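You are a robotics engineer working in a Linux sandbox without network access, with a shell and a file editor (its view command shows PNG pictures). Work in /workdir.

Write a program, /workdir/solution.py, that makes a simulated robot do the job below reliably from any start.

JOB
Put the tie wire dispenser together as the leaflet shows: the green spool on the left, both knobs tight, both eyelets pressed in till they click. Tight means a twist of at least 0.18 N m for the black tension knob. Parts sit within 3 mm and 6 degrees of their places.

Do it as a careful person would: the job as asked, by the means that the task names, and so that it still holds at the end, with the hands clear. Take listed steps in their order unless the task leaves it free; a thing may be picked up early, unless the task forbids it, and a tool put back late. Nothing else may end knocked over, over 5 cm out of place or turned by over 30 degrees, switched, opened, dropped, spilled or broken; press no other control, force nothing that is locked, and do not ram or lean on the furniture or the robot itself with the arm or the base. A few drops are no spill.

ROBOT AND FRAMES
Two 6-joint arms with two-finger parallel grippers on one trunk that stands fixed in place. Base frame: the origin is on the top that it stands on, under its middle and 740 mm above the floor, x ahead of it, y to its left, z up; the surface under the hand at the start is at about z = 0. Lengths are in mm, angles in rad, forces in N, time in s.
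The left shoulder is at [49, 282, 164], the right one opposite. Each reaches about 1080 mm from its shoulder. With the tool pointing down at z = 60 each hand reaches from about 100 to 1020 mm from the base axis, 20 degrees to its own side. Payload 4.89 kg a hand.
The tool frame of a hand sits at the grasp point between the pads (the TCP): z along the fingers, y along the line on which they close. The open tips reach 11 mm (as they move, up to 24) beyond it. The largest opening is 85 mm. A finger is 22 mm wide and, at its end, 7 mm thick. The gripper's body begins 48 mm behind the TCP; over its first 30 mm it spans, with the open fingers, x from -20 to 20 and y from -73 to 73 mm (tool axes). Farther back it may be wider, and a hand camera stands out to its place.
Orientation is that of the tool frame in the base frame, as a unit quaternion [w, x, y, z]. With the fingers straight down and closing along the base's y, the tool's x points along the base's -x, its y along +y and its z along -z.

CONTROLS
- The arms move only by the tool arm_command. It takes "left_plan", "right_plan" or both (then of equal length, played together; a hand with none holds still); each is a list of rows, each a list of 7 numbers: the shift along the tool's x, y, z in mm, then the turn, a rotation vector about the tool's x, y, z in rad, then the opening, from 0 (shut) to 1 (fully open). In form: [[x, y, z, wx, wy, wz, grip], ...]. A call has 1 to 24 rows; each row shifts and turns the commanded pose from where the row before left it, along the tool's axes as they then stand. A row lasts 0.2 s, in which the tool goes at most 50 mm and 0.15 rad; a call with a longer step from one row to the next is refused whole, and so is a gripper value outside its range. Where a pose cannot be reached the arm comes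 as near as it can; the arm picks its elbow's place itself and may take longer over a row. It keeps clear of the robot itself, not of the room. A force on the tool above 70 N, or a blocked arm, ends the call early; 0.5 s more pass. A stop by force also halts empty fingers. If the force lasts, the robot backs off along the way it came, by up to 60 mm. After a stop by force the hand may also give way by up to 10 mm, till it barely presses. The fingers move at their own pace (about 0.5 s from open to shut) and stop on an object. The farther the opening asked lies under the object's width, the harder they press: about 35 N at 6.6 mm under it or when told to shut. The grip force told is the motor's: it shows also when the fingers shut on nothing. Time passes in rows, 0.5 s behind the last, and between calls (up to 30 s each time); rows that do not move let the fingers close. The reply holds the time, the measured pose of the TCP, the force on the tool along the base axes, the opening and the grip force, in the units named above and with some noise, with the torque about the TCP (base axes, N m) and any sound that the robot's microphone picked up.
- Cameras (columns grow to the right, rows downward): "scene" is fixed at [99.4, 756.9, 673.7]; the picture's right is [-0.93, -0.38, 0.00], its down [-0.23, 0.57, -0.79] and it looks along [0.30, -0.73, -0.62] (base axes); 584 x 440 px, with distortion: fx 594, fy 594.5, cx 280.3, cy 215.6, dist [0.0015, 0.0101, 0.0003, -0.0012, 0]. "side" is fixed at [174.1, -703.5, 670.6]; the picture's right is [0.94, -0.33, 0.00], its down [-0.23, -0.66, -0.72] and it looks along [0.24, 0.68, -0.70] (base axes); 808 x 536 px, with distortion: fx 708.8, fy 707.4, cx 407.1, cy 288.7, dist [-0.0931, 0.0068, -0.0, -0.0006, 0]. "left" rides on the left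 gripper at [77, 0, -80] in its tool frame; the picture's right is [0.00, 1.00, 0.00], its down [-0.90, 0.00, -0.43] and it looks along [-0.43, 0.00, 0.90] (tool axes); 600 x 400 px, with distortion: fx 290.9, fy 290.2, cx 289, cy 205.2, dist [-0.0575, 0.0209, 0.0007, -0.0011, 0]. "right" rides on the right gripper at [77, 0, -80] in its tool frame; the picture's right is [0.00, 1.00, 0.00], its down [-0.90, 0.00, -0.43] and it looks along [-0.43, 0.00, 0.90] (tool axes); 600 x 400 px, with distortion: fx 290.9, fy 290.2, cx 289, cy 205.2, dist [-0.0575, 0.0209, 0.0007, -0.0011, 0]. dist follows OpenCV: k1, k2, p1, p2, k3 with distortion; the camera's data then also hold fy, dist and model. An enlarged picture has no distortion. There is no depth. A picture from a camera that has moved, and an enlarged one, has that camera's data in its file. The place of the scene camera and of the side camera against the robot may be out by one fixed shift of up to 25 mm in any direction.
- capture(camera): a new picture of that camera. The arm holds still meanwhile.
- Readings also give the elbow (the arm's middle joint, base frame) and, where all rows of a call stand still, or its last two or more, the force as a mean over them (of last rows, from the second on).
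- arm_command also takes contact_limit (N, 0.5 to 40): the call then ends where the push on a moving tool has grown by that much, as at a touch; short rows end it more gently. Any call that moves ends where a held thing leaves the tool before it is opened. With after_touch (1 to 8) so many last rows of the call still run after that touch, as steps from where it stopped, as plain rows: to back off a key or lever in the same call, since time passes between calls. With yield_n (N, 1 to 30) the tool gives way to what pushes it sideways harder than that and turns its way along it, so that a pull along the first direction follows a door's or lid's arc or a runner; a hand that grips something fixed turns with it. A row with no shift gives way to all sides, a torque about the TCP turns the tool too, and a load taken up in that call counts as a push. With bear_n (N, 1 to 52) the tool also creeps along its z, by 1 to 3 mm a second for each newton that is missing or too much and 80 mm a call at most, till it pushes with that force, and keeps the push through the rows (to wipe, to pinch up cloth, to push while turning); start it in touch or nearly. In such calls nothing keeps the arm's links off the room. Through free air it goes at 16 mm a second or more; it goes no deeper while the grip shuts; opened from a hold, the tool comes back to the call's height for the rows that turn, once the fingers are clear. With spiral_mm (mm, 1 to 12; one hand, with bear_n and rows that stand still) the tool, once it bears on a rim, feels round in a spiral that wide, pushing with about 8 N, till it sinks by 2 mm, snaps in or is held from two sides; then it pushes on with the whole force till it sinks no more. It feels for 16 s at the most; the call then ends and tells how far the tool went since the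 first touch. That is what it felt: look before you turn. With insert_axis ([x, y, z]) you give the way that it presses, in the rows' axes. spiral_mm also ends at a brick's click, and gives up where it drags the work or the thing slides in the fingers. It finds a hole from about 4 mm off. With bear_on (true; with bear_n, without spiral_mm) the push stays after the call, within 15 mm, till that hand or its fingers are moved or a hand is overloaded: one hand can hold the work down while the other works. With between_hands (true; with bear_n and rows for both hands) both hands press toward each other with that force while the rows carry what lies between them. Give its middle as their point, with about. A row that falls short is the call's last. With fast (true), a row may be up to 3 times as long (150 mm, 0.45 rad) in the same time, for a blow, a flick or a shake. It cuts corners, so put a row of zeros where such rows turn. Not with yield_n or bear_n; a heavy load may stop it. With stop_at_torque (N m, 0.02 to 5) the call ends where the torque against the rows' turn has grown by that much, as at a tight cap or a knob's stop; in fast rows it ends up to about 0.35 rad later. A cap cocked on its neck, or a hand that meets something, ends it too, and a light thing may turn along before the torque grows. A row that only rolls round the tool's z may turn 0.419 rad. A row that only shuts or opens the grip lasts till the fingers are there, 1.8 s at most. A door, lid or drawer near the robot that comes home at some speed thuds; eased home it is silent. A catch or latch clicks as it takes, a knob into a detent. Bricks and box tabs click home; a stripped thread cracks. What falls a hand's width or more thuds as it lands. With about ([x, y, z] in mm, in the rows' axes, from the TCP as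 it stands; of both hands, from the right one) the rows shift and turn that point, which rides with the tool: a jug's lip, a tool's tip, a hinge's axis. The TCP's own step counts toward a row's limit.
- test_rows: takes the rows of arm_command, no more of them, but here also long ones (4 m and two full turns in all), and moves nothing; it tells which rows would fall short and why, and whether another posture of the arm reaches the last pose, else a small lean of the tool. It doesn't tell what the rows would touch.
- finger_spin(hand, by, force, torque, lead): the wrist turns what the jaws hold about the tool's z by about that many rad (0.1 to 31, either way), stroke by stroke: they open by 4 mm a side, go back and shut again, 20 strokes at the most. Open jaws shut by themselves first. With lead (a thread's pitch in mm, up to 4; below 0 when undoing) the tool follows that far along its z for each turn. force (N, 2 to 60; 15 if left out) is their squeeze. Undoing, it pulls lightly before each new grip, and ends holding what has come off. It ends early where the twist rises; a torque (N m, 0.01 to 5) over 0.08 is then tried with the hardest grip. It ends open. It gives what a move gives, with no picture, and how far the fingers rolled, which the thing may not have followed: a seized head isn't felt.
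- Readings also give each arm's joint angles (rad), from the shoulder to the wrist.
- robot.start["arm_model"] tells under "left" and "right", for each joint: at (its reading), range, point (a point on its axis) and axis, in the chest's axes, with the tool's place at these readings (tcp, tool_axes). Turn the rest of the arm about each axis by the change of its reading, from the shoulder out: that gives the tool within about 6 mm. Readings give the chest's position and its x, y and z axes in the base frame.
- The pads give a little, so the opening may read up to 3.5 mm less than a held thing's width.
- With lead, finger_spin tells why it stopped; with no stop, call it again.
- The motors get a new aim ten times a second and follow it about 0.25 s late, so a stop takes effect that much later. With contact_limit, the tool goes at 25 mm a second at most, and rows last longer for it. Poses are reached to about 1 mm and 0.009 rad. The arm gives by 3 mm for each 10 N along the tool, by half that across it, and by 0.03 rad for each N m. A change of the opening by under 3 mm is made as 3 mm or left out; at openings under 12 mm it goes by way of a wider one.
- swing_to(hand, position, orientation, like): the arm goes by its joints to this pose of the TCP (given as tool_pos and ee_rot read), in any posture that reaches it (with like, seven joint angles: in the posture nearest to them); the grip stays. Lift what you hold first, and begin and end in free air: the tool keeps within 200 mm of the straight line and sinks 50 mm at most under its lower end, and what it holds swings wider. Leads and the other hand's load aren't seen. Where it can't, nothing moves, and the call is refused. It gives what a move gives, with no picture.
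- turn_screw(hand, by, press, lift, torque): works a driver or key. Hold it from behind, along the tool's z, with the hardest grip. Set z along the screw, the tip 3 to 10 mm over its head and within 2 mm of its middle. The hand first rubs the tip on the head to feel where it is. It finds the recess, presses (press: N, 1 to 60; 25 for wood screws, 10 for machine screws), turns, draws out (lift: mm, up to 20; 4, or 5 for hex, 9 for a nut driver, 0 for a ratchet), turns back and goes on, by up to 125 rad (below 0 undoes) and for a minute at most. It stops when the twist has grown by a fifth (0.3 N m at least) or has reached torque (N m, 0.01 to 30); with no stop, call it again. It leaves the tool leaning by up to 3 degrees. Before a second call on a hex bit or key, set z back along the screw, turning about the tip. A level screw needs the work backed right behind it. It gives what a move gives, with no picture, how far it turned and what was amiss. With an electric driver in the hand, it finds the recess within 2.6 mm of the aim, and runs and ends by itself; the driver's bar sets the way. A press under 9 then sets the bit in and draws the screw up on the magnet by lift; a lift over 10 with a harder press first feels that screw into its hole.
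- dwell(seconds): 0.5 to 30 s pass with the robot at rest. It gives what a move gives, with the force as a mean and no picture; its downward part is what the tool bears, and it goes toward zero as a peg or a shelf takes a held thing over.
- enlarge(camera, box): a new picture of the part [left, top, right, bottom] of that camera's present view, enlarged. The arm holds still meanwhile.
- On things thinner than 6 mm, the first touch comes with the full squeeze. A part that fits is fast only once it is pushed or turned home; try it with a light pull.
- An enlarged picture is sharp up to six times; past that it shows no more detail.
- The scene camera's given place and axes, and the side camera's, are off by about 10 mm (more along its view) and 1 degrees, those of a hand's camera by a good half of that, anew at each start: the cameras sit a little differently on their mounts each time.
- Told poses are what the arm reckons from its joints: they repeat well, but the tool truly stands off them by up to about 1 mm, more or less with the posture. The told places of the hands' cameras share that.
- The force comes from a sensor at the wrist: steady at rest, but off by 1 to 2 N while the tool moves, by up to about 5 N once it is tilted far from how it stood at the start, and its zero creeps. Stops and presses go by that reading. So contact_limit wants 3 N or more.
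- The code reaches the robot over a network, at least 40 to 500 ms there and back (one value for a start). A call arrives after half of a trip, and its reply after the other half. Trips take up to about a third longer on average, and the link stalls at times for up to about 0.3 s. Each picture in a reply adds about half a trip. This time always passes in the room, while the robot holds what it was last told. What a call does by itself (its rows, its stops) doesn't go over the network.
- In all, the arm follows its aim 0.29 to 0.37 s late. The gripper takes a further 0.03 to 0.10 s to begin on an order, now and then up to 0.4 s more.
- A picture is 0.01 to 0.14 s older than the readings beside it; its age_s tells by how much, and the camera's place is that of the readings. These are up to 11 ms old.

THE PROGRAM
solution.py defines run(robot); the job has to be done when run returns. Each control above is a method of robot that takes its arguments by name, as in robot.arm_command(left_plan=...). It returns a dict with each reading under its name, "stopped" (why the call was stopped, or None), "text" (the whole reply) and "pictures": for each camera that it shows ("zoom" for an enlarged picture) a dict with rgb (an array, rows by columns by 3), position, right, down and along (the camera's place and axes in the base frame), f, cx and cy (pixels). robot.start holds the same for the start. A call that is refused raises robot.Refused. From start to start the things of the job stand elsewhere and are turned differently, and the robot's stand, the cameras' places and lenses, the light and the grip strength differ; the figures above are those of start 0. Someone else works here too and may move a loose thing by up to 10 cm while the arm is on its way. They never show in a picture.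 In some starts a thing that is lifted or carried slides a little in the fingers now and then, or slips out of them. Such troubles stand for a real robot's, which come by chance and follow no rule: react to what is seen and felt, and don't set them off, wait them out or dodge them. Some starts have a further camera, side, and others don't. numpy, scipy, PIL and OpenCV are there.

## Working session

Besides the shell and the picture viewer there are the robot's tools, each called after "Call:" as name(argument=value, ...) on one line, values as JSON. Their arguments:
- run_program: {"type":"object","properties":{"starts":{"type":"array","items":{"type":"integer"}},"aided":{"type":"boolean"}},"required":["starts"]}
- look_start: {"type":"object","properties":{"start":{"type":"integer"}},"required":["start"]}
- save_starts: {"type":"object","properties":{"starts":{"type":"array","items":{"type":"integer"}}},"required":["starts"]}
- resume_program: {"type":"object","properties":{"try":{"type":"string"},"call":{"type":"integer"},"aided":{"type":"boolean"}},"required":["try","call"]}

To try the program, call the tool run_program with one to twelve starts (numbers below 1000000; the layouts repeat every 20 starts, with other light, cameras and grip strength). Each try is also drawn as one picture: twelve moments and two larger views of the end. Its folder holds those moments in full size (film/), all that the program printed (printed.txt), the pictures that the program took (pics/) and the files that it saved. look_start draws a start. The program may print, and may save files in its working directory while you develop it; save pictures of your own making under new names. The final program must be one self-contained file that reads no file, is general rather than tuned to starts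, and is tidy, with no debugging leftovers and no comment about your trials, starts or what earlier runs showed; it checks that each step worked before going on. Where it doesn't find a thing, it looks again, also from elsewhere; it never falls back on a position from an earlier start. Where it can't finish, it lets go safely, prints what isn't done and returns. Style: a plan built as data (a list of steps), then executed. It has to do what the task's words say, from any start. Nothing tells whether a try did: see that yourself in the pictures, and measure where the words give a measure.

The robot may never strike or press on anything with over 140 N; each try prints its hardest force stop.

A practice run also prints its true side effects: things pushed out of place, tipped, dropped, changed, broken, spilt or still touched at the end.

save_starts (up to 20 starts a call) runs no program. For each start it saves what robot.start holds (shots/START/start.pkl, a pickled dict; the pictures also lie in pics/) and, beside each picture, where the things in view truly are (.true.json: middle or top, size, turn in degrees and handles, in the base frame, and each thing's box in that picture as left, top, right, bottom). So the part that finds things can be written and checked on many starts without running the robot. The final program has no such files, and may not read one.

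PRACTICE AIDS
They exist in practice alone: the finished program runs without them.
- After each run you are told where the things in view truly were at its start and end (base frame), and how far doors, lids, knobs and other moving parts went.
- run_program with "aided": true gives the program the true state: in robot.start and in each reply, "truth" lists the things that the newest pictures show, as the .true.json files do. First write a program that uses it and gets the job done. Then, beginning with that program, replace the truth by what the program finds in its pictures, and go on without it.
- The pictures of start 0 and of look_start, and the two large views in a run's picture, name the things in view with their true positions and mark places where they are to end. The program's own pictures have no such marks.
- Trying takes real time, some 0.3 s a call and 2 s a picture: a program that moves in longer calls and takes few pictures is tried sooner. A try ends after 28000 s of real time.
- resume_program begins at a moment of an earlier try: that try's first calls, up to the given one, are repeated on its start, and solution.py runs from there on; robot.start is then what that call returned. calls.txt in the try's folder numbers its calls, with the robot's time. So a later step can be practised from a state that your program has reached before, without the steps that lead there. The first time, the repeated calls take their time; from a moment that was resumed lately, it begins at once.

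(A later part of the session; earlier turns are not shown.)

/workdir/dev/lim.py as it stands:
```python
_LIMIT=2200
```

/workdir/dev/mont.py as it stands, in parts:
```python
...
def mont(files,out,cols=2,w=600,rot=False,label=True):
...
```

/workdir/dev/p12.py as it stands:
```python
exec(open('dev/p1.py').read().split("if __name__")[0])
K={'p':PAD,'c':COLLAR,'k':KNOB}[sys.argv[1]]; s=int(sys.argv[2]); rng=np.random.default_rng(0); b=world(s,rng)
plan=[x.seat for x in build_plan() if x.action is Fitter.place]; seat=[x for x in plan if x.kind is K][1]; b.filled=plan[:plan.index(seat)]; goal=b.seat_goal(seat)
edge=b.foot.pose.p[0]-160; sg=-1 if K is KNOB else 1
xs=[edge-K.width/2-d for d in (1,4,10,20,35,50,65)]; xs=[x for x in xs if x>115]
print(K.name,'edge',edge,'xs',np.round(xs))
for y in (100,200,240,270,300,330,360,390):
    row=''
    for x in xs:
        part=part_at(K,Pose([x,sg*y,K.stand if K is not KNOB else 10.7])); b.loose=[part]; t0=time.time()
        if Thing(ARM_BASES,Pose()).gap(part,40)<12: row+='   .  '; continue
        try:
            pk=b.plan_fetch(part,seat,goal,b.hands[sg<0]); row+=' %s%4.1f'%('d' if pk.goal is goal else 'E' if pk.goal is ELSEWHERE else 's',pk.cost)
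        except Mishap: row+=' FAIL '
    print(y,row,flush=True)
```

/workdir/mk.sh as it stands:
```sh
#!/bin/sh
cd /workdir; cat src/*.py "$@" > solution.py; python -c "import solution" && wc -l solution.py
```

```bash
cd /workdir && (timeout 570 sh -c "python dev/p12.py c 13; python dev/p12.py k 13" > /tmp/a.txt &  timeout 570 sh -c "python dev/p12.py k 14; python dev/p12.py p 13" > /tmp/b.txt; wait); cat /tmp/a.txt /tmp/b.txt
```

```text
thrust collar edge 165.0 xs [151. 148. 142. 132. 117.]
100  d 0.9 d 0.9 d 0.1 d 0.1 d 0.0
200  d 1.4 d 1.4 d 1.2 d 1.1 d 1.0
240  d 2.6 d 2.4 d 1.6 d 1.6 d 1.6
270  d 2.9 d 2.9 d 2.9 d 2.7 d 1.6
300  FAIL  FAIL  d 4.9 d 2.7 d 2.6
330  FAIL  FAIL  d 3.3 d 3.3 FAIL 
360  FAIL  FAIL    .     .     .  
390    .     .     .     .     .  
tension knob edge 165.0 xs [148. 145. 139. 129.]
100  d 0.9 d 0.1 d 0.1 d 0.1
200  s 3.7 s 3.6 s 3.5 s 3.3
240  s 4.9 s 4.2 s 4.1 s 4.0
270  s 5.3 s 5.6 s 5.3 s 4.8
300  s 6.4 s 6.1 s 5.9 s 5.1
330  s 6.4 s 5.7 s 6.1 s 5.6
360    .     .     .     .  
390    .     .     .     .  
tension knob edge 215.0 xs [198. 195. 189. 179. 164. 149. 134.]
100  d 0.9 d 0.1 d 0.0 d 0.0 d 0.0 d 0.0 d 0.0
200  d 1.6 d 0.8 d 0.9 d 1.0 s 3.3 s 3.3 s 3.3
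240  s 3.6 s 3.5 s 3.5 s 3.4 s 3.5 s 3.7 s 3.8
270  s 4.1 s 4.0 s 4.0 s 4.0 s 4.0 s 4.0 s 4.0
300  s 4.1 s 4.0 s 4.1 s 4.0 s 4.0 s 4.1 s 4.8
330  s 5.3 s 4.8 s 4.7 s 4.7 s 4.9 s 5.1 s 5.3
360  s 4.8 s 4.8 s 4.9 s 5.0 s 5.2   .     .  
390  s 4.8 s 4.9 s 5.0 s 5.1 s 5.5   .     .  
brake pad edge 165.0 xs [143. 140. 134. 124.]
100  d 0.2 d 0.2 d 0.2 d 0.2
200  d 1.9 d 1.9 d 2.0 d 1.7
240  d 3.0 d 2.2 d 3.0 d 2.2
270  d 4.4 d 4.9 d 3.1 d 2.9
300  FAIL  d 4.4 d 4.1 d 3.3
330  d 5.3 d 5.2 FAIL    .  
360    .     .     .     .  
390    .     .     .     .  
```

```bash
cd /workdir && ./mk.sh && cp solution.py dev/clean_v2.py && awk 'length>120' solution.py | wc -l && grep -nE "open\(|pickle|truth|print\(|import " solution.py && python -m pyflakes solution.py 2>&1 | head
```

```text
2017 solution.py
0
2:import itertools
3:from contextlib import suppress
4:from dataclasses import dataclass, replace
5:from functools import cached_property, lru_cache
7:import cv2
8:import numpy as np
9:from scipy.linalg import block_diag
10:from scipy.spatial.transform import Rotation
1115:def lies_open(space, part):
1726:        handy = [pose for pose in goal.poses if any(lies_open(space, part_at(hand.kind, pose)) for space in spaces)]
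2004:            print(f"{step.name}: {trouble}")
2015:            print("Not done:", ", ".join(step.name for step in plan[index:-1]))
2017:    print("The dispenser is put together.")
python3.13: No module named pyflakes
```

Call:
run_program(starts=[1012,1013,1014,1015,1016,1017,1018,1019,1020,1021,1022,1023])

```text
start 1012: the program ran to its end; ended at 1214 s after 820 calls; force stops 0; side effects: none; picture: runs/026_start1012/film.png
truly, at the start (base frame, mm): wire guide bridge middle [478.0, -240.0, 27.0], turned -150.0 degrees; cork brake pad middle [278.0, 462.0, 19.0], turned -96.0 degrees; green wire spool middle [424.0, 433.0, 39.0], turned -15.0 degrees; blue thrust collar middle [187.0, 293.0, 6.0], turned 107.0 degrees; cork brake pad middle [337.0, 220.0, 19.0], turned -16.0 degrees; bare wire spool middle [438.0, 312.0, 39.0], turned -166.0 degrees; blue thrust collar middle [232.0, 394.0, 20.0], turned 161.0 degrees; black tension knob middle [242.0, -140.0, 22.0], turned -19.0 degrees; white guide eyelet middle [398.0, -148.0, 23.0], turned 73.0 degrees; black tension knob middle [184.0, -196.0, 8.0], turned 176.0 degrees; white guide eyelet middle [306.0, -164.0, 23.0], turned 137.0 degrees; tie wire leaflet middle [643.0, 144.0, 133.0], turned -88.0 degrees; red dispenser foot middle [375.0, 80.0, 62.0], turned -90.0 degrees; tie wire work board middle [365.0, 80.0, 14.0], turned -90.0 degrees
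truly, at the end (base frame, mm): wire guide bridge middle [343.0, 81.0, 59.0], turned 98.0 degrees; cork brake pad middle [402.0, 128.0, 34.0], turned -160.0 degrees; green wire spool middle [402.0, 128.0, 64.0], turned -76.0 degrees; blue thrust collar middle [402.0, 128.0, 95.0], turned 91.0 degrees; cork brake pad middle [402.0, 32.0, 34.0], turned 15.0 degrees; bare wire spool middle [402.0, 32.0, 64.0], turned 164.0 degrees; blue thrust collar middle [402.0, 32.0, 95.0], turned 116.0 degrees; black tension knob middle [402.0, 128.0, 109.0], turned 135.0 degrees; white guide eyelet middle [398.0, -148.0, 23.0], turned 73.0 degrees; black tension knob middle [402.0, 32.0, 109.0], turned -29.0 degrees; white guide eyelet middle [306.0, -164.0, 23.0], turned 137.0 degrees
left knob started: the fingers missed the tension knob
left knob started: the tension knob isn't where it was seen
guide bridge: the guide bridge isn't where it was seen
guide bridge: the guide bridge is caught on something
guide bridge: the fingers missed the guide bridge
guide bridge: the guide bridge is no longer in the left hand
guide bridge: no guide bridge is to be seen
guide bridge: no guide bridge is to be seen
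guide bridge: no guide bridge is to be seen
guide bridge: no guide bridge is to be seen
Not done: guide bridge, left eyelet set in, left eyelet clicked home, right eyelet set in, right eyelet clicked home

start 1013: the program ran to its end; ended at 747 s after 535 calls; force stops 0; side effects: none; picture: runs/026_start1013/film.png
truly, at the start (base frame, mm): wire guide bridge middle [392.0, -427.0, 43.0], turned 168.0 degrees; cork brake pad middle [149.0, 91.0, 12.0], turned -56.0 degrees; green wire spool middle [456.0, 371.0, 39.0], turned -15.0 degrees; blue thrust collar middle [128.0, 168.0, 6.0], turned 126.0 degrees; cork brake pad middle [243.0, 348.0, 19.0], turned 1.0 degrees; bare wire spool middle [346.0, 175.0, 39.0], turned 116.0 degrees; blue thrust collar middle [218.0, 9.0, 20.0], turned 69.0 degrees; black tension knob middle [142.0, -227.0, 8.0], turned -154.0 degrees; white guide eyelet middle [215.0, -137.0, 23.0], turned 112.0 degrees; black tension knob middle [198.0, -309.0, 22.0], turned 14.0 degrees; white guide eyelet middle [252.0, -319.0, 23.0], turned 81.0 degrees; tie wire leaflet middle [593.0, -60.0, 133.0], turned -92.0 degrees; red dispenser foot middle [325.0, -20.0, 62.0], turned -90.0 degrees; tie wire work board middle [315.0, -20.0, 14.0], turned -90.0 degrees
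truly, at the end (base frame, mm): wire guide bridge middle [283.0, -20.0, 59.0], turned -90.0 degrees; cork brake pad middle [352.0, -67.0, 34.0], turned -94.0 degrees; green wire spool middle [352.0, 29.0, 64.0], turned -59.0 degrees; blue thrust collar middle [352.0, 28.0, 95.0], turned 125.0 degrees; cork brake pad middle [352.0, 29.0, 34.0], turned 1.0 degrees; bare wire spool middle [352.0, -68.0, 64.0], turned 83.0 degrees; blue thrust collar middle [352.0, -67.0, 95.0], turned 57.0 degrees; black tension knob middle [352.0, -68.0, 109.0], turned -8.0 degrees; white guide eyelet middle [283.0, 28.0, 90.0], turned 126.0 degrees; black tension knob middle [352.0, 28.0, 109.0], turned 162.0 degrees; white guide eyelet middle [283.0, -68.0, 90.0], turned 124.0 degrees
guide bridge: the guide bridge is no longer in the right hand
The dispenser is put together.

start 1014: the program ran to its end; ended at 880 s after 490 calls; force stops 0; side effects: none; picture: runs/026_start1014/film.png
truly, at the start (base frame, mm): wire guide bridge middle [323.0, -403.0, 19.0], turned -62.0 degrees; cork brake pad middle [254.0, 114.0, 19.0], turned -67.0 degrees; green wire spool middle [532.0, 408.0, 34.0], turned 90.0 degrees; blue thrust collar middle [200.0, 336.0, 6.0], turned 61.0 degrees; cork brake pad middle [328.0, 427.0, 19.0], turned -173.0 degrees; bare wire spool middle [496.0, 188.0, 39.0], turned 106.0 degrees; blue thrust collar middle [307.0, 172.0, 20.0], turned -128.0 degrees; black tension knob middle [203.0, -166.0, 11.0], turned 132.0 degrees; white guide eyelet middle [334.0, -246.0, 23.0], turned 163.0 degrees; black tension knob middle [254.0, -302.0, 22.0], turned -113.0 degrees; white guide eyelet middle [326.0, -292.0, 23.0], turned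 -88.0 degrees; tie wire leaflet middle [645.0, 30.0, 133.0], turned -90.0 degrees; red dispenser foot middle [375.0, 30.0, 62.0], turned -90.0 degrees
truly, at the end (base frame, mm): wire guide bridge middle [333.0, 30.0, 59.0], turned -90.0 degrees; cork brake pad middle [402.0, 78.0, 34.0], turned -70.0 degrees; green wire spool middle [402.0, 78.0, 64.0], turned 46.0 degrees; blue thrust collar middle [402.0, 78.0, 95.0], turned 30.0 degrees; cork brake pad middle [401.0, -18.0, 34.0], turned 64.0 degrees; bare wire spool middle [402.0, -19.0, 64.0], turned 75.0 degrees; blue thrust collar middle [402.0, -19.0, 95.0], turned -155.0 degrees; black tension knob middle [402.0, 78.0, 109.0], turned -89.0 degrees; white guide eyelet middle [333.0, 78.0, 90.0], turned 179.0 degrees; black tension knob middle [402.0, -18.0, 109.0], turned -8.0 degrees; white guide eyelet middle [333.0, -18.0, 90.0], turned -43.0 degrees
The dispenser is put together.

start 1015: the program ran to its end; ended at 822 s after 541 calls; force stops 0; side effects: none; picture: runs/026_start1015/film.png
truly, at the start (base frame, mm): wire guide bridge middle [488.0, -323.0, 30.0], turned -131.0 degrees; cork brake pad middle [191.0, 185.0, 5.0], turned -144.0 degrees; green wire spool middle [403.0, 341.0, 39.0], turned -76.0 degrees; blue thrust collar middle [190.0, 379.0, 6.0], turned -160.0 degrees; cork brake pad middle [176.0, 255.0, 5.0], turned 25.0 degrees; bare wire spool middle [461.0, 177.0, 39.0], turned 150.0 degrees; blue thrust collar middle [331.0, 186.0, 20.0], turned -112.0 degrees; black tension knob middle [171.0, -162.0, 8.0], turned -170.0 degrees; white guide eyelet middle [319.0, -173.0, 23.0], turned -172.0 degrees; black tension knob middle [254.0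, -215.0, 22.0], turned 43.0 degrees; white guide eyelet middle [398.0, -225.0, 23.0], turned 156.0 degrees; tie wire leaflet middle [639.0, 30.0, 133.0], turned -88.0 degrees; red dispenser foot middle [375.0, 30.0, 62.0], turned -90.0 degrees; tie wire work board middle [365.0, 30.0, 14.0], turned -90.0 degrees
truly, at the end (base frame, mm): wire guide bridge middle [333.0, 29.0, 59.0], turned 90.0 degrees; cork brake pad middle [402.0, 78.0, 34.0], turned -173.0 degrees; green wire spool middle [402.0, 77.0, 64.0], turned -121.0 degrees; blue thrust collar middle [402.0, 78.0, 95.0], turned 5.0 degrees; cork brake pad middle [401.0, -18.0, 34.0], turned -1.0 degrees; bare wire spool middle [402.0, -19.0, 64.0], turned 120.0 degrees; blue thrust collar middle [402.0, -19.0, 95.0], turned -143.0 degrees; black tension knob middle [402.0, 77.0, 109.0], turned -35.0 degrees; white guide eyelet middle [333.0, -19.0, 90.0], turned -136.0 degrees; black tension knob middle [402.0, -19.0, 109.0], turned -166.0 degrees; white guide eyelet middle [333.0, 77.0, 90.0], turned -172.0 degrees
green spool on the left: the green spool has been moved
green spool on the left: the green spool isn't where it was seen
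The dispenser is put together.

start 1016: the program ran to its end; ended at 730 s after 464 calls; force stops 0; side effects: none; picture: runs/026_start1016/film.png
truly, at the start (base frame, mm): wire guide bridge middle [309.0, -386.0, 43.0], turned -180.0 degrees; cork brake pad middle [185.0, 296.0, 5.0], turned -36.0 degrees; green wire spool middle [436.0, 387.0, 39.0], turned -108.0 degrees; blue thrust collar middle [363.0, 389.0, 20.0], turned -131.0 degrees; cork brake pad middle [219.0, 76.0, 19.0], turned -76.0 degrees; bare wire spool middle [431.0, 251.0, 39.0], turned 47.0 degrees; blue thrust collar middle [357.0, 171.0, 20.0], turned -17.0 degrees; black tension knob middle [176.0, -217.0, 8.0], turned -34.0 degrees; white guide eyelet middle [303.0, -244.0, 23.0], turned 55.0 degrees; black tension knob middle [234.0, -296.0, 22.0], turned -117.0 degrees; white guide eyelet middle [404.0, -305.0, 23.0], turned 177.0 degrees; tie wire leaflet middle [643.0, 29.0, 133.0], turned -88.0 degrees; red dispenser foot middle [375.0, 30.0, 62.0], turned -90.0 degrees; tie wire work board middle [365.0, 30.0, 14.0], turned -90.0 degrees
truly, at the end (base frame, mm): wire guide bridge middle [333.0, 30.0, 59.0], turned -90.0 degrees; cork brake pad middle [401.0, -18.0, 34.0], turned -64.0 degrees; green wire spool middle [402.0, 78.0, 64.0], turned -154.0 degrees; blue thrust collar middle [402.0, -18.0, 95.0], turned 169.0 degrees; cork brake pad middle [403.0, 78.0, 34.0], turned -62.0 degrees; bare wire spool middle [402.0, -18.0, 64.0], turned 2.0 degrees; blue thrust collar middle [402.0, 78.0, 95.0], turned -32.0 degrees; black tension knob middle [402.0, 78.0, 109.0], turned 114.0 degrees; white guide eyelet middle [333.0, -18.0, 90.0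], turned 84.0 degrees; black tension knob middle [402.0, -18.0, 109.0], turned 31.0 degrees; white guide eyelet middle [333.0, 78.0, 90.0], turned -137.0 degrees
The dispenser is put together.

start 1017: the program ran to its end; ended at 840 s after 534 calls; force stops 0; side effects: none; picture: runs/026_start1017/film.png
truly, at the start (base frame, mm): wire guide bridge middle [444.0, -394.0, 22.0], turned -17.0 degrees; cork brake pad middle [181.0, 246.0, 19.0], turned -4.0 degrees; green wire spool middle [420.0, 342.0, 39.0], turned -23.0 degrees; blue thrust collar middle [176.0, 305.0, 20.0], turned -32.0 degrees; cork brake pad middle [171.0, -8.0, 19.0], turned -150.0 degrees; bare wire spool middle [390.0, 143.0, 39.0], turned -75.0 degrees; blue thrust collar middle [232.0, 387.0, 20.0], turned -156.0 degrees; black tension knob middle [141.0, -222.0, 8.0], turned -31.0 degrees; white guide eyelet middle [282.0, -185.0, 23.0], turned 109.0 degrees; black tension knob middle [132.0, -286.0, 8.0], turned 72.0 degrees; white guide eyelet middle [290.0, -341.0, 23.0], turned 18.0 degrees; tie wire leaflet middle [582.0, -27.0, 133.0], turned -90.0 degrees; red dispenser foot middle [325.0, -20.0, 62.0], turned -90.0 degrees; tie wire work board middle [315.0, -20.0, 14.0], turned -90.0 degrees
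truly, at the end (base frame, mm): wire guide bridge middle [283.0, -20.0, 59.0], turned -90.0 degrees; cork brake pad middle [352.0, 28.0, 34.0], turned 15.0 degrees; green wire spool middle [352.0, 28.0, 64.0], turned -69.0 degrees; blue thrust collar middle [353.0, 28.0, 95.0], turned -18.0 degrees; bare wire spool middle [352.0, -69.0, 64.0], turned -105.0 degrees; blue thrust collar middle [352.0, -69.0, 95.0], turned -125.0 degrees; black tension knob middle [352.0, -68.0, 109.0], turned 133.0 degrees; white guide eyelet middle [283.0, 28.0, 90.0], turned 139.0 degrees; black tension knob middle [352.0, 28.0, 109.0], turned -34.0 degrees; white guide eyelet middle [283.0, -68.0, 90.0], turned 63.0 degrees
left brake pad: the brake pad has been moved
left brake pad: the brake pad isn't where it was seen
The dispenser is put together.

start 1018: the program ran to its end; ended at 933 s after 515 calls; force stops 0; side effects: none; picture: runs/026_start1018/film.png
truly, at the start (base frame, mm): wire guide bridge middle [466.0, -183.0, 43.0], turned -136.0 degrees; cork brake pad middle [174.0, 230.0, 5.0], turned -150.0 degrees; green wire spool middle [377.0, 233.0, 39.0], turned -54.0 degrees; blue thrust collar middle [218.0, 412.0, 20.0], turned 121.0 degrees; cork brake pad middle [224.0, 155.0, 19.0], turned -63.0 degrees; bare wire spool middle [492.0, 164.0, 39.0], turned 12.0 degrees; blue thrust collar middle [320.0, 334.0, 20.0], turned -19.0 degrees; black tension knob middle [193.0, -259.0, 8.0], turned 169.0 degrees; white guide eyelet middle [350.0, -215.0, 23.0], turned 28.0 degrees; black tension knob middle [190.0, -321.0, 8.0], turned -20.0 degrees; white guide eyelet middle [307.0, -285.0, 23.0], turned -55.0 degrees; tie wire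 leaflet middle [645.0, 30.0, 133.0], turned -90.0 degrees; red dispenser foot middle [375.0, 30.0, 62.0], turned -90.0 degrees; tie wire work board middle [365.0, 30.0, 14.0], turned -90.0 degrees
truly, at the end (base frame, mm): wire guide bridge middle [333.0, 30.0, 59.0], turned -90.0 degrees; cork brake pad middle [402.0, -18.0, 34.0], turned -150.0 degrees; green wire spool middle [402.0, 78.0, 64.0], turned -69.0 degrees; blue thrust collar middle [402.0, 78.0, 95.0], turned 107.0 degrees; cork brake pad middle [402.0, 78.0, 34.0], turned -63.0 degrees; bare wire spool middle [402.0, -19.0, 64.0], turned -18.0 degrees; blue thrust collar middle [402.0, -18.0, 95.0], turned -83.0 degrees; black tension knob middle [402.0, -18.0, 109.0], turned -27.0 degrees; white guide eyelet middle [333.0, 78.0, 90.0], turned 37.0 degrees; black tension knob middle [402.0, 78.0, 109.0], turned -79.0 degrees; white guide eyelet middle [333.0, -18.0, 90.0], turned -10.0 degrees
left eyelet set in: there is no room to put the guide eyelet down so held
The dispenser is put together.

start 1019: the program ran to its end; ended at 965 s after 510 calls; force stops 0; side effects: none; picture: runs/026_start1019/film.png
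truly, at the start (base frame, mm): wire guide bridge middle [465.0, -260.0, 43.0], turned -90.0 degrees; cork brake pad middle [302.0, 370.0, 19.0], turned -5.0 degrees; green wire spool middle [468.0, 408.0, 39.0], turned 29.0 degrees; blue thrust collar middle [218.0, 291.0, 20.0], turned -17.0 degrees; cork brake pad middle [172.0, -15.0, 5.0], turned -159.0 degrees; bare wire spool middle [488.0, 183.0, 39.0], turned -79.0 degrees; blue thrust collar middle [185.0, 220.0, 6.0], turned -88.0 degrees; black tension knob middle [240.0, -220.0, 22.0], turned 167.0 degrees; white guide eyelet middle [408.0, -245.0, 23.0], turned 16.0 degrees; black tension knob middle [229.0, -287.0, 22.0], turned -33.0 degrees; white guide eyelet middle [399.0, -347.0, 23.0], turned -128.0 degrees; tie wire leaflet middle [643.0, 11.0, 133.0], turned -87.0 degrees; red dispenser foot middle [375.0, 30.0, 62.0], turned -90.0 degrees; tie wire work board middle [365.0, 30.0, 14.0], turned -90.0 degrees
truly, at the end (base frame, mm): wire guide bridge middle [333.0, 30.0, 59.0], turned -90.0 degrees; cork brake pad middle [402.0, 78.0, 34.0], turned -47.0 degrees; green wire spool middle [402.0, 78.0, 64.0], turned -16.0 degrees; blue thrust collar middle [402.0, -18.0, 95.0], turned -33.0 degrees; cork brake pad middle [402.0, -18.0, 34.0], turned 75.0 degrees; bare wire spool middle [402.0, -18.0, 64.0], turned -144.0 degrees; blue thrust collar middle [402.0, 78.0, 95.0], turned -88.0 degrees; black tension knob middle [402.0, -18.0, 109.0], turned -42.0 degrees; white guide eyelet middle [333.0, 78.0, 90.0], turned 63.0 degrees; black tension knob middle [402.0, 78.0, 109.0], turned 133.0 degrees; white guide eyelet middle [333.0, -18.0, 90.0], turned -67.0 degrees
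bare spool on the right: the bare spool has been moved
bare spool on the right: the bare spool isn't where it was seen
The dispenser is put together.

start 1020: the program ran to its end; ended at 868 s after 548 calls; force stops 0; side effects: none; picture: runs/026_start1020/film.png
truly, at the start (base frame, mm): wire guide bridge middle [441.0, -330.0, 43.0], turned 173.0 degrees; cork brake pad middle [343.0, 210.0, 19.0], turned 18.0 degrees; green wire spool middle [469.0, 384.0, 39.0], turned 143.0 degrees; blue thrust collar middle [206.0, 305.0, 13.0], turned -90.0 degrees; cork brake pad middle [315.0, 297.0, 19.0], turned -16.0 degrees; bare wire spool middle [424.0, 212.0, 39.0], turned -23.0 degrees; blue thrust collar middle [267.0, 133.0, 20.0], turned 63.0 degrees; black tension knob middle [189.0, -202.0, 8.0], turned -110.0 degrees; white guide eyelet middle [413.0, -256.0, 23.0], turned -95.0 degrees; black tension knob middle [205.0, -318.0, 14.0], turned 121.0 degrees; white guide eyelet middle [323.0, -277.0, 23.0], turned 83.0 degrees; tie wire leaflet middle [633.0, 64.0, 133.0], turned -92.0 degrees; red dispenser foot middle [375.0, 30.0, 62.0], turned -90.0 degrees; tie wire work board middle [365.0, 30.0, 14.0], turned -90.0 degrees
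truly, at the end (base frame, mm): wire guide bridge middle [333.0, 30.0, 59.0], turned -90.0 degrees; cork brake pad middle [402.0, -18.0, 34.0], turned -1.0 degrees; green wire spool middle [402.0, 78.0, 64.0], turned 98.0 degrees; blue thrust collar middle [402.0, 78.0, 95.0], turned -106.0 degrees; cork brake pad middle [402.0, 78.0, 34.0], turned -45.0 degrees; bare wire spool middle [402.0, -18.0, 64.0], turned -53.0 degrees; blue thrust collar middle [402.0, -18.0, 95.0], turned 48.0 degrees; black tension knob middle [402.0, -18.0, 109.0], turned 57.0 degrees; white guide eyelet middle [333.0, 78.0, 90.0], turned -19.0 degrees; black tension knob middle [402.0, 78.0, 109.0], turned -113.0 degrees; white guide eyelet middle [333.0, -18.0, 90.0], turned 115.0 degrees
left eyelet set in: the guide eyelet is no longer in the left hand
left eyelet set in: the guide eyelet is no longer in the right hand
The dispenser is put together.

start 1021: the program ran to its end; ended at 711 s after 456 calls; force stops 0; side effects: none; picture: runs/026_start1021/film.png
truly, at the start (base frame, mm): wire guide bridge middle [514.0, -344.0, 29.0], turned 72.0 degrees; cork brake pad middle [205.0, 300.0, 14.0], turned 60.0 degrees; green wire spool middle [496.0, 434.0, 39.0], turned -180.0 degrees; blue thrust collar middle [194.0, 170.0, 6.0], turned -32.0 degrees; cork brake pad middle [232.0, 35.0, 19.0], turned -111.0 degrees; bare wire spool middle [466.0, 230.0, 39.0], turned -70.0 degrees; blue thrust collar middle [344.0, 410.0, 20.0], turned -69.0 degrees; black tension knob middle [262.0, -189.0, 22.0], turned -34.0 degrees; white guide eyelet middle [312.0, -131.0, 23.0], turned 66.0 degrees; black tension knob middle [294.0, -266.0, 22.0], turned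 151.0 degrees; white guide eyelet middle [407.0, -295.0, 23.0], turned 77.0 degrees; tie wire leaflet middle [642.0, 74.0, 133.0], turned -90.0 degrees; red dispenser foot middle [375.0, 30.0, 62.0], turned -90.0 degrees; tie wire work board middle [365.0, 30.0, 14.0], turned -90.0 degrees
truly, at the end (base frame, mm): wire guide bridge middle [333.0, 30.0, 59.0], turned 90.0 degrees; cork brake pad middle [402.0, 78.0, 34.0], turned 56.0 degrees; green wire spool middle [402.0, 78.0, 64.0], turned 135.0 degrees; blue thrust collar middle [402.0, 77.0, 95.0], turned -66.0 degrees; cork brake pad middle [402.0, -18.0, 34.0], turned -116.0 degrees; bare wire spool middle [402.0, -18.0, 64.0], turned -99.0 degrees; blue thrust collar middle [401.0, -18.0, 95.0], turned -147.0 degrees; black tension knob middle [402.0, -18.0, 109.0], turned 104.0 degrees; white guide eyelet middle [333.0, -18.0, 90.0], turned 83.0 degrees; black tension knob middle [402.0, 78.0, 109.0], turned -27.0 degrees; white guide eyelet middle [333.0, 78.0, 90.0], turned 120.0 degrees
The dispenser is put together.

start 1022: the program ran to its end; ended at 825 s after 505 calls; force stops 0; side effects: none; picture: runs/026_start1022/film.png
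truly, at the start (base frame, mm): wire guide bridge middle [435.0, -401.0, 27.0], turned -34.0 degrees; cork brake pad middle [192.0, 336.0, 19.0], turned 50.0 degrees; green wire spool middle [412.0, 284.0, 39.0], turned -14.0 degrees; blue thrust collar middle [314.0, 87.0, 20.0], turned 110.0 degrees; cork brake pad middle [303.0, 257.0, 19.0], turned -9.0 degrees; bare wire spool middle [422.0, 105.0, 39.0], turned -55.0 degrees; blue thrust collar middle [136.0, 211.0, 6.0], turned -145.0 degrees; black tension knob middle [137.0, -285.0, 8.0], turned 13.0 degrees; white guide eyelet middle [257.0, -265.0, 23.0], turned 123.0 degrees; black tension knob middle [180.0, -361.0, 22.0], turned -53.0 degrees; white guide eyelet middle [290.0, -416.0, 23.0], turned 143.0 degrees; tie wire leaflet middle [591.0, -89.0, 133.0], turned -89.0 degrees; red dispenser foot middle [325.0, -70.0, 62.0], turned -90.0 degrees; tie wire work board middle [315.0, -70.0, 14.0], turned -90.0 degrees
truly, at the end (base frame, mm): wire guide bridge middle [283.0, -70.0, 59.0], turned -90.0 degrees; cork brake pad middle [352.0, -118.0, 34.0], turned 82.0 degrees; green wire spool middle [352.0, -22.0, 64.0], turned -59.0 degrees; blue thrust collar middle [352.0, -118.0, 95.0], turned 96.0 degrees; cork brake pad middle [352.0, -22.0, 34.0], turned -62.0 degrees; bare wire spool middle [352.0, -119.0, 64.0], turned -71.0 degrees; blue thrust collar middle [352.0, -22.0, 95.0], turned -160.0 degrees; black tension knob middle [352.0, -118.0, 109.0], turned 179.0 degrees; white guide eyelet middle [283.0, -22.0, 90.0], turned 168.0 degrees; black tension knob middle [352.0, -22.0, 109.0], turned -143.0 degrees; white guide eyelet middle [283.0, -118.0, 90.0], turned 174.0 degrees
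The dispenser is put together.

start 1023: the program ran to its end; ended at 692 s after 460 calls; force stops 0; side effects: none; picture: runs/026_start1023/film.png
truly, at the start (base frame, mm): wire guide bridge middle [304.0, -325.0, 43.0], turned 3.0 degrees; cork brake pad middle [122.0, 246.0, 5.0], turned 140.0 degrees; green wire spool middle [376.0, 421.0, 39.0], turned 89.0 degrees; blue thrust collar middle [314.0, 450.0, 20.0], turned 60.0 degrees; cork brake pad middle [191.0, 170.0, 19.0], turned 31.0 degrees; bare wire spool middle [426.0, 232.0, 39.0], turned -96.0 degrees; blue thrust collar middle [185.0, 262.0, 20.0], turned -53.0 degrees; black tension knob middle [195.0, -111.0, 22.0], turned 28.0 degrees; white guide eyelet middle [243.0, -89.0, 23.0], turned 53.0 degrees; black tension knob middle [156.0, -221.0, 15.0], turned -155.0 degrees; white guide eyelet middle [274.0, -220.0, 23.0], turned 10.0 degrees; tie wire leaflet middle [591.0, 6.0, 133.0], turned -87.0 degrees; red dispenser foot middle [325.0, 80.0, 62.0], turned -90.0 degrees; tie wire work board middle [315.0, 80.0, 14.0], turned -90.0 degrees
truly, at the end (base frame, mm): wire guide bridge middle [283.0, 80.0, 59.0], turned 90.0 degrees; green wire spool middle [353.0, 128.0, 64.0], turned 28.0 degrees; blue thrust collar middle [352.0, 32.0, 95.0], turned -16.0 degrees; cork brake pad middle [352.0, 127.0, 34.0], turned 31.0 degrees; bare wire spool middle [352.0, 32.0, 64.0], turned -111.0 degrees; blue thrust collar middle [353.0, 128.0, 95.0], turned -37.0 degrees; black tension knob middle [352.0, 32.0, 109.0], turned 166.0 degrees; white guide eyelet middle [283.0, 32.0, 90.0], turned 53.0 degrees; black tension knob middle [352.0, 128.0, 109.0], turned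 -118.0 degrees; white guide eyelet middle [283.0, 128.0, 90.0], turned 55.0 degrees
The dispenser is put together.
```

View /workdir/runs/026_start1012/film.png

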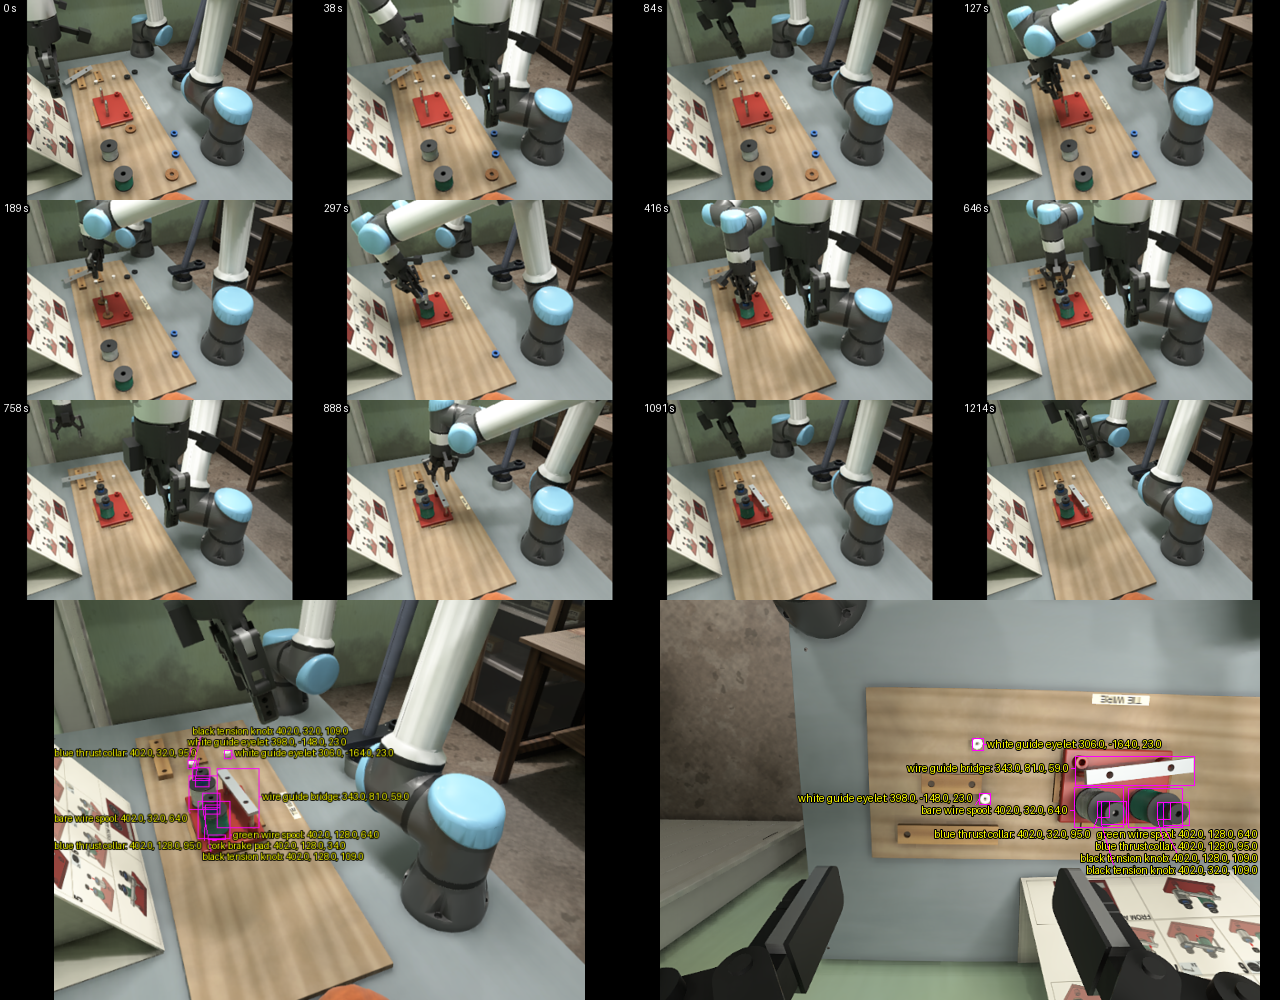

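```bash
cd /workdir; ls runs/026_start1012 runs/026_start1012/film; ls runs/026_start1012/pics | wc -l; head -5 runs/026_start1012/calls.txt | cut -c1-200; awk 'NR>=440' runs/026_start1012/calls.txt | cut -c1-110 | grep -v test_rows | head -20
```

```text
runs/026_start1012:
calls.txt
film
film.png
pics
printed.txt
solution.py

runs/026_start1012/film:
00_0s.png
01_38s.png
02_84s.png
03_127s.png
04_189s.png
05_297s.png
06_416s.png
07_646s.png
08_758s.png
09_888s.png
10_1091s.png
11_1214s.png
632
1 1.4 s arm_command
2 3.0 s arm_command
3 3.4 s test_rows
4 6.0 s arm_command
5 6.3 s test_rows
440 745.7 s arm_command
441 747.2 s arm_command
442 748.7 s arm_command
443 750.2 s arm_command
444 751.7 s arm_command
445 753.0 s arm_command
446 754.6 s arm_command
448 757.6 s arm_command
449 757.9 s enlarge
451 763.0 s arm_command
452 763.3 s enlarge
453 766.6 s arm_command
454 767.7 s arm_command
455 768.9 s arm_command
456 770.0 s arm_command
458 772.6 s arm_command
460 774.9 s arm_command
461 775.2 s enlarge
462 775.6 s enlarge
463 776.1 s enlarge
```

```bash
cd /workdir && ls runs/026_start1012/pics | head -4; ls runs/026_start1012/pics | tail -3; awk 'NR>=446 && NR<=640' runs/026_start1012/calls.txt | awk '{printf "%s:%s:%s ", $1,$2,substr($4,1,1)}' | fold -w 200; cat mont.py | head -20
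```

```text
000_left.json
000_left.png
000_right.json
000_right.png
870_zoom.png
871_zoom.json
871_zoom.png
446:754.6:a 447:755.0:t 448:757.6:a 449:757.9:e 450:759.2:t 451:763.0:a 452:763.3:e 453:766.6:a 454:767.7:a 455:768.9:a 456:770.0:a 457:770.2:t 458:772.6:a 459:772.9:t 460:774.9:a 461:775.2:e 462:775.
6:e 463:776.1:e 464:776.5:e 465:777.4:e 466:778.9:e 467:780.0:e 468:781.1:e 469:782.6:t 470:784.7:a 471:785.2:t 472:787.5:a 473:787.7:e 474:789.0:t 475:792.1:a 476:792.4:e 477:795.9:t 478:799.4:a 479:
799.6:e 480:801.2:a 481:803.1:a 482:804.3:a 483:806.4:a 484:806.7:t 485:809.5:a 486:809.8:e 487:812.6:t 488:816.4:a 489:816.8:e 490:818.6:a 491:820.5:a 492:821.8:a 493:823.1:a 494:824.8:a 495:826.7:a 
496:827.0:t 497:830.9:a 498:831.3:t 499:834.7:a 500:835.0:e 501:838.0:e 502:840.4:a 503:841.9:a 504:843.4:a 505:845.0:a 506:845.4:t 507:847.5:a 508:847.8:e 509:848.5:e 510:850.8:a 511:852.2:a 512:853.
7:a 513:858.5:a 514:859.8:a 515:861.0:a 516:862.4:a 517:864.0:a 518:865.1:a 519:866.1:a 520:866.4:t 521:867.9:a 522:868.2:e 523:869.6:t 524:873.3:a 525:873.6:e 526:876.4:t 527:877.6:a 528:877.9:e 529:
879.2:t 530:882.9:a 531:883.2:e 532:886.0:t 533:887.7:a 534:887.9:e 535:889.5:a 536:891.4:a 537:892.8:a 538:894.2:a 539:895.6:a 540:896.9:a 541:898.2:a 542:899.3:a 543:900.4:a 544:900.8:t 545:902.5:a 
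546:902.8:e 547:904.3:t 548:908.0:a 549:908.4:e 550:911.1:t 551:914.4:a 552:914.6:e 553:916.2:a 554:918.1:a 555:919.4:a 556:920.5:a 557:921.6:a 558:923.3:a 559:924.4:a 560:925.5:a 561:925.9:t 562:929.
4:a 563:929.7:t 564:932.9:a 565:933.2:e 566:933.6:e 567:934.0:e 568:934.4:e 569:935.2:e 570:936.6:e 571:937.7:e 572:938.8:e 573:940.0:t 574:941.8:a 575:942.1:t 576:944.0:a 577:944.3:e 578:944.7:e 579:
945.1:e 580:945.6:e 581:946.4:e 582:947.9:e 583:949.7:e 584:951.3:e 585:952.8:e 586:954.5:e 587:956.1:t 588:958.8:a 589:959.0:t 590:961.7:a 591:962.0:e 592:962.4:e 593:962.9:e 594:963.2:e 595:964.2:e 
596:965.5:e 597:966.6:e 598:968.1:e 599:969.5:e 600:970.9:e 601:972.0:e 602:973.2:e 603:974.6:t 604:976.7:a 605:977.0:t 606:979.1:a 607:979.3:e 608:979.7:e 609:980.1:e 610:980.5:e 611:981.4:e 612:982.
9:e 613:984.2:e 614:985.3:e 615:986.4:e 616:987.5:e 617:988.9:e 618:990.4:e 619:991.4:e 620:992.2:e 621:994.3:a 622:995.3:a 623:996.4:a 624:997.5:a 625:997.9:t 626:999.8:a 627:1000.1:t 628:1001.9:a 62
9:1002.3:e 630:1002.6:e 631:1003.1:e 632:1003.5:e 633:1004.3:e 634:1005.6:e 635:1006.8:e 636:1008.0:e 637:1009.2:t 638:1011.1:a 639:1011.4:t 640:1013.2:a import sys,cv2,numpy as np
def mont(files,out,cols=2,w=600,rot=False,label=True):
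    ims=[]
    for f in files:
        im=cv2.imread(f) if isinstance(f,str) else f
        if rot: im=im[::-1,::-1]
        im=cv2.resize(im,(w,int(im.shape[0]*w/im.shape[1])),interpolation=cv2.INTER_AREA if im.shape[1]>w else cv2.INTER_CUBIC)
        if label and isinstance(f,str): cv2.putText(im,'/'.join(f.split('/')[-3:]).replace('pics/',''),(3,12),0,0.4,(0,255,255),1)
        ims.append(im)
    h=max(i.shape[0] for i in ims)
    rows=(len(ims)+cols-1)//cols
    o=np.zeros((rows*h,cols*w,3),np.uint8)
    for k,i in enumerate(ims): o[k//cols*h:k//cols*h+i.shape[0],k%cols*w:k%cols*w+w]=i
    cv2.imwrite(out,o)
if __name__=='__main__':
    a=sys.argv[1:]
    mont(a[4:],a[0],int(a[1]),int(a[2]),a[3]=='1')
```

```bash
cd /workdir && cat > dev/pz.py <<'EOF'
import sys,glob,cv2,numpy as np
sys.path.insert(0,'/workdir')
from mont import mont
run=sys.argv[1]; calls=[int(l.split()[0]) for l in open(f'runs/{run}/calls.txt') if 'enlarge' in l]
pics=sorted(glob.glob(f'runs/{run}/pics/*_zoom.png'),key=lambda f:int(f.split('/')[-1].split('_')[0])); assert len(pics)==len(calls),(len(pics),len(calls))
M=dict(zip(calls,pics)); ims=[]
for c in map(int,sys.argv[3:]):
    im=cv2.imread(M[c]); cv2.putText(im,str(c),(5,35),0,1.2,(0,255,255),2); ims.append(im)
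n=int(sys.argv[2]); mont(ims,'v/m.jpg',n,1400//n)
EOF
python dev/pz.py 026_start1012 4 449 452 473 476 479 486 489 500 501 508 509 522 525 528 531 534 546 549 552 565
```

```text
(no output)
```

View /workdir/v/m.jpg

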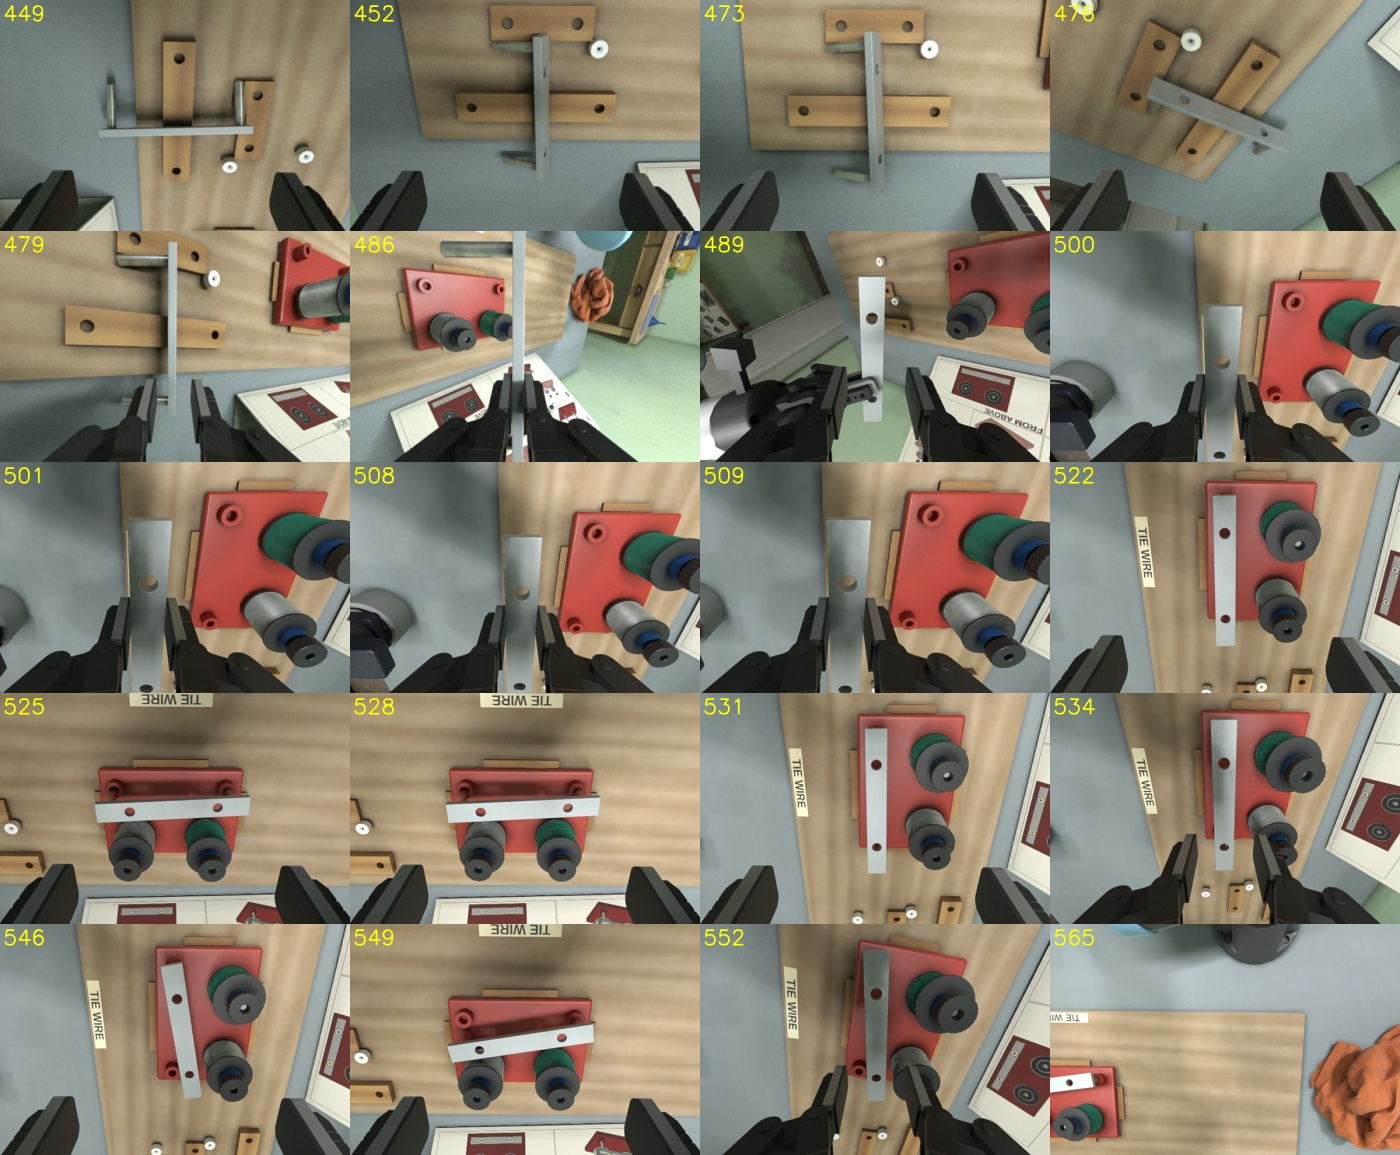

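```bash
cd /workdir && ./mk.sh dev/hook.py dev/lim.py; grep -n "guide bridge" runs/025_start412/log.txt | grep -E "fit_held|refit" | cut -c1-230; grep -h -A12 "measure_dispenser .* <seat guide bridge" runs/025_start412/log.txt | cut -c1-200
```

```text
2121 solution.py
679: 640.2      #085 refit <guide bridge [ 466.  -205.2   40.9] z[-0.05   0.913  0.405]> -> <guide bridge [ 467.2 -205.    40.9] z[-0.05   0.913  0.405]> m 0.68 err [0.5 0.1 0.8] tilt 66/66  0.2s
689: 649.1      #086 fit_held <guide bridge [370.   -0.5 250. ] z[-0.062  0.706  0.705]> -> <guide bridge [368.9   3.1 247.6] z[-0.059  0.705  0.706]> m 0.65 err [-0.6  2.4 -1. ] tilt 45/45  2.1s
694: 655.2      #087 refit <guide bridge [369.1   2.9 247.5] z[-0.059  0.706  0.706]> -> <guide bridge [370.2  -0.2 248.2] z[-0.059  0.706  0.706]> m 0.80 err [ 0.6 -0.8 -0.4] tilt 45/45  0.2s
711: 671.3      #088 fit_held <guide bridge [243.3  79.8 145.3] z[ 0.003 -0.     1.   ]> -> <guide bridge [243.3  79.2 144.3] z[ 0.003 -0.002  1.   ]> m 0.83 err [ 0.2  0.3 -0.7] tilt 0/0  2.1s
724: 681.6    #090 refit <guide bridge [333.3  79.1  83.8] z[-0. -0.  1.]> -> <guide bridge [332.8  79.6  83.6] z[-0. -0.  1.]> m 0.77 err [-0.2 -0.4 -0.4] tilt 0/0  0.1s
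761: 708.1     #095 refit <guide bridge [333.5  80.7  84.7] z[0. 0. 1.]> -> <guide bridge [332.1  80.7  84.7] z[0. 0. 1.]> m 0.64 err [-0.9  0.7  0.7] tilt 0/0  0.1s
821: 746.4     #102 refit <guide bridge [333.5  80.7  84.7] z[0. 0. 1.]> -> <guide bridge [332.7  80.6  84.7] z[0. 0. 1.]> m 0.65 err [-0.3  0.6  0.7] tilt 0/0  0.1s
 671.3    > measure_dispenser left <seat guide bridge +0>
 671.3     #089 refit <thing [375.   79.2  13.8] z[-0. -0.  1.]> -> <thing [374.6  79.9  13.8] z[-0. -0.  1.]> m 0.54   0.2s
 671.3    < measure_dispenser [374.6  79.9  13.8] z[-0. -0.  1.]
 675.7    c445 L 5  [332.8 106.3 165.1] F [-0.5 -0.1 -1.2] Tz 0.010 w 22.0 g 31.5 j6 -1.05   
 677.0    c446 L 3  [332.7 106.4 124.4] F [-0.5 -0.1 -1.2] Tz 0.020 w 22.0 g 31.9 j6 -1.05   
 679.0    c447 L 5 {'contact_limit': 5.5} [332.9 106.2 104.3] F [ 0.1 -0.6  0.6] Tz 0.010 w 22.0 g 31.7 j6 -1.05  stopped in row 5 (left hand): the force on the tool changed by as much as was asked; t
 679.0   > let_go left 60
 680.1    c448 L 1  [332.9 106.2 104.3] F [-0.4 -0.1  0.5] Tz 0.000 w 34.3 g 0.1 j6 -1.05   
 681.6    c449 L 4  [332.6 106.2 164.5] F [ 0.6  0.2 -0.1] Tz 0.010 w 34.3 g 0.1 j6 -1.05   
 681.6   > find_seated left <seat guide bridge +0>
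 681.6    #090 refit <guide bridge [333.3  79.1  83.8] z[-0. -0.  1.]> -> <guide bridge [332.8  79.6  83.6] z[-0. -0.  1.]> m 0.77 err [-0.2 -0.4 -0.4] tilt 0/0  0.1s
 681.6   < find_seated <guide bridge [332.8  79.6  83.6] z[-0. -0.  1.]>
 681.6  > place <seat guide eyelet +48>
```

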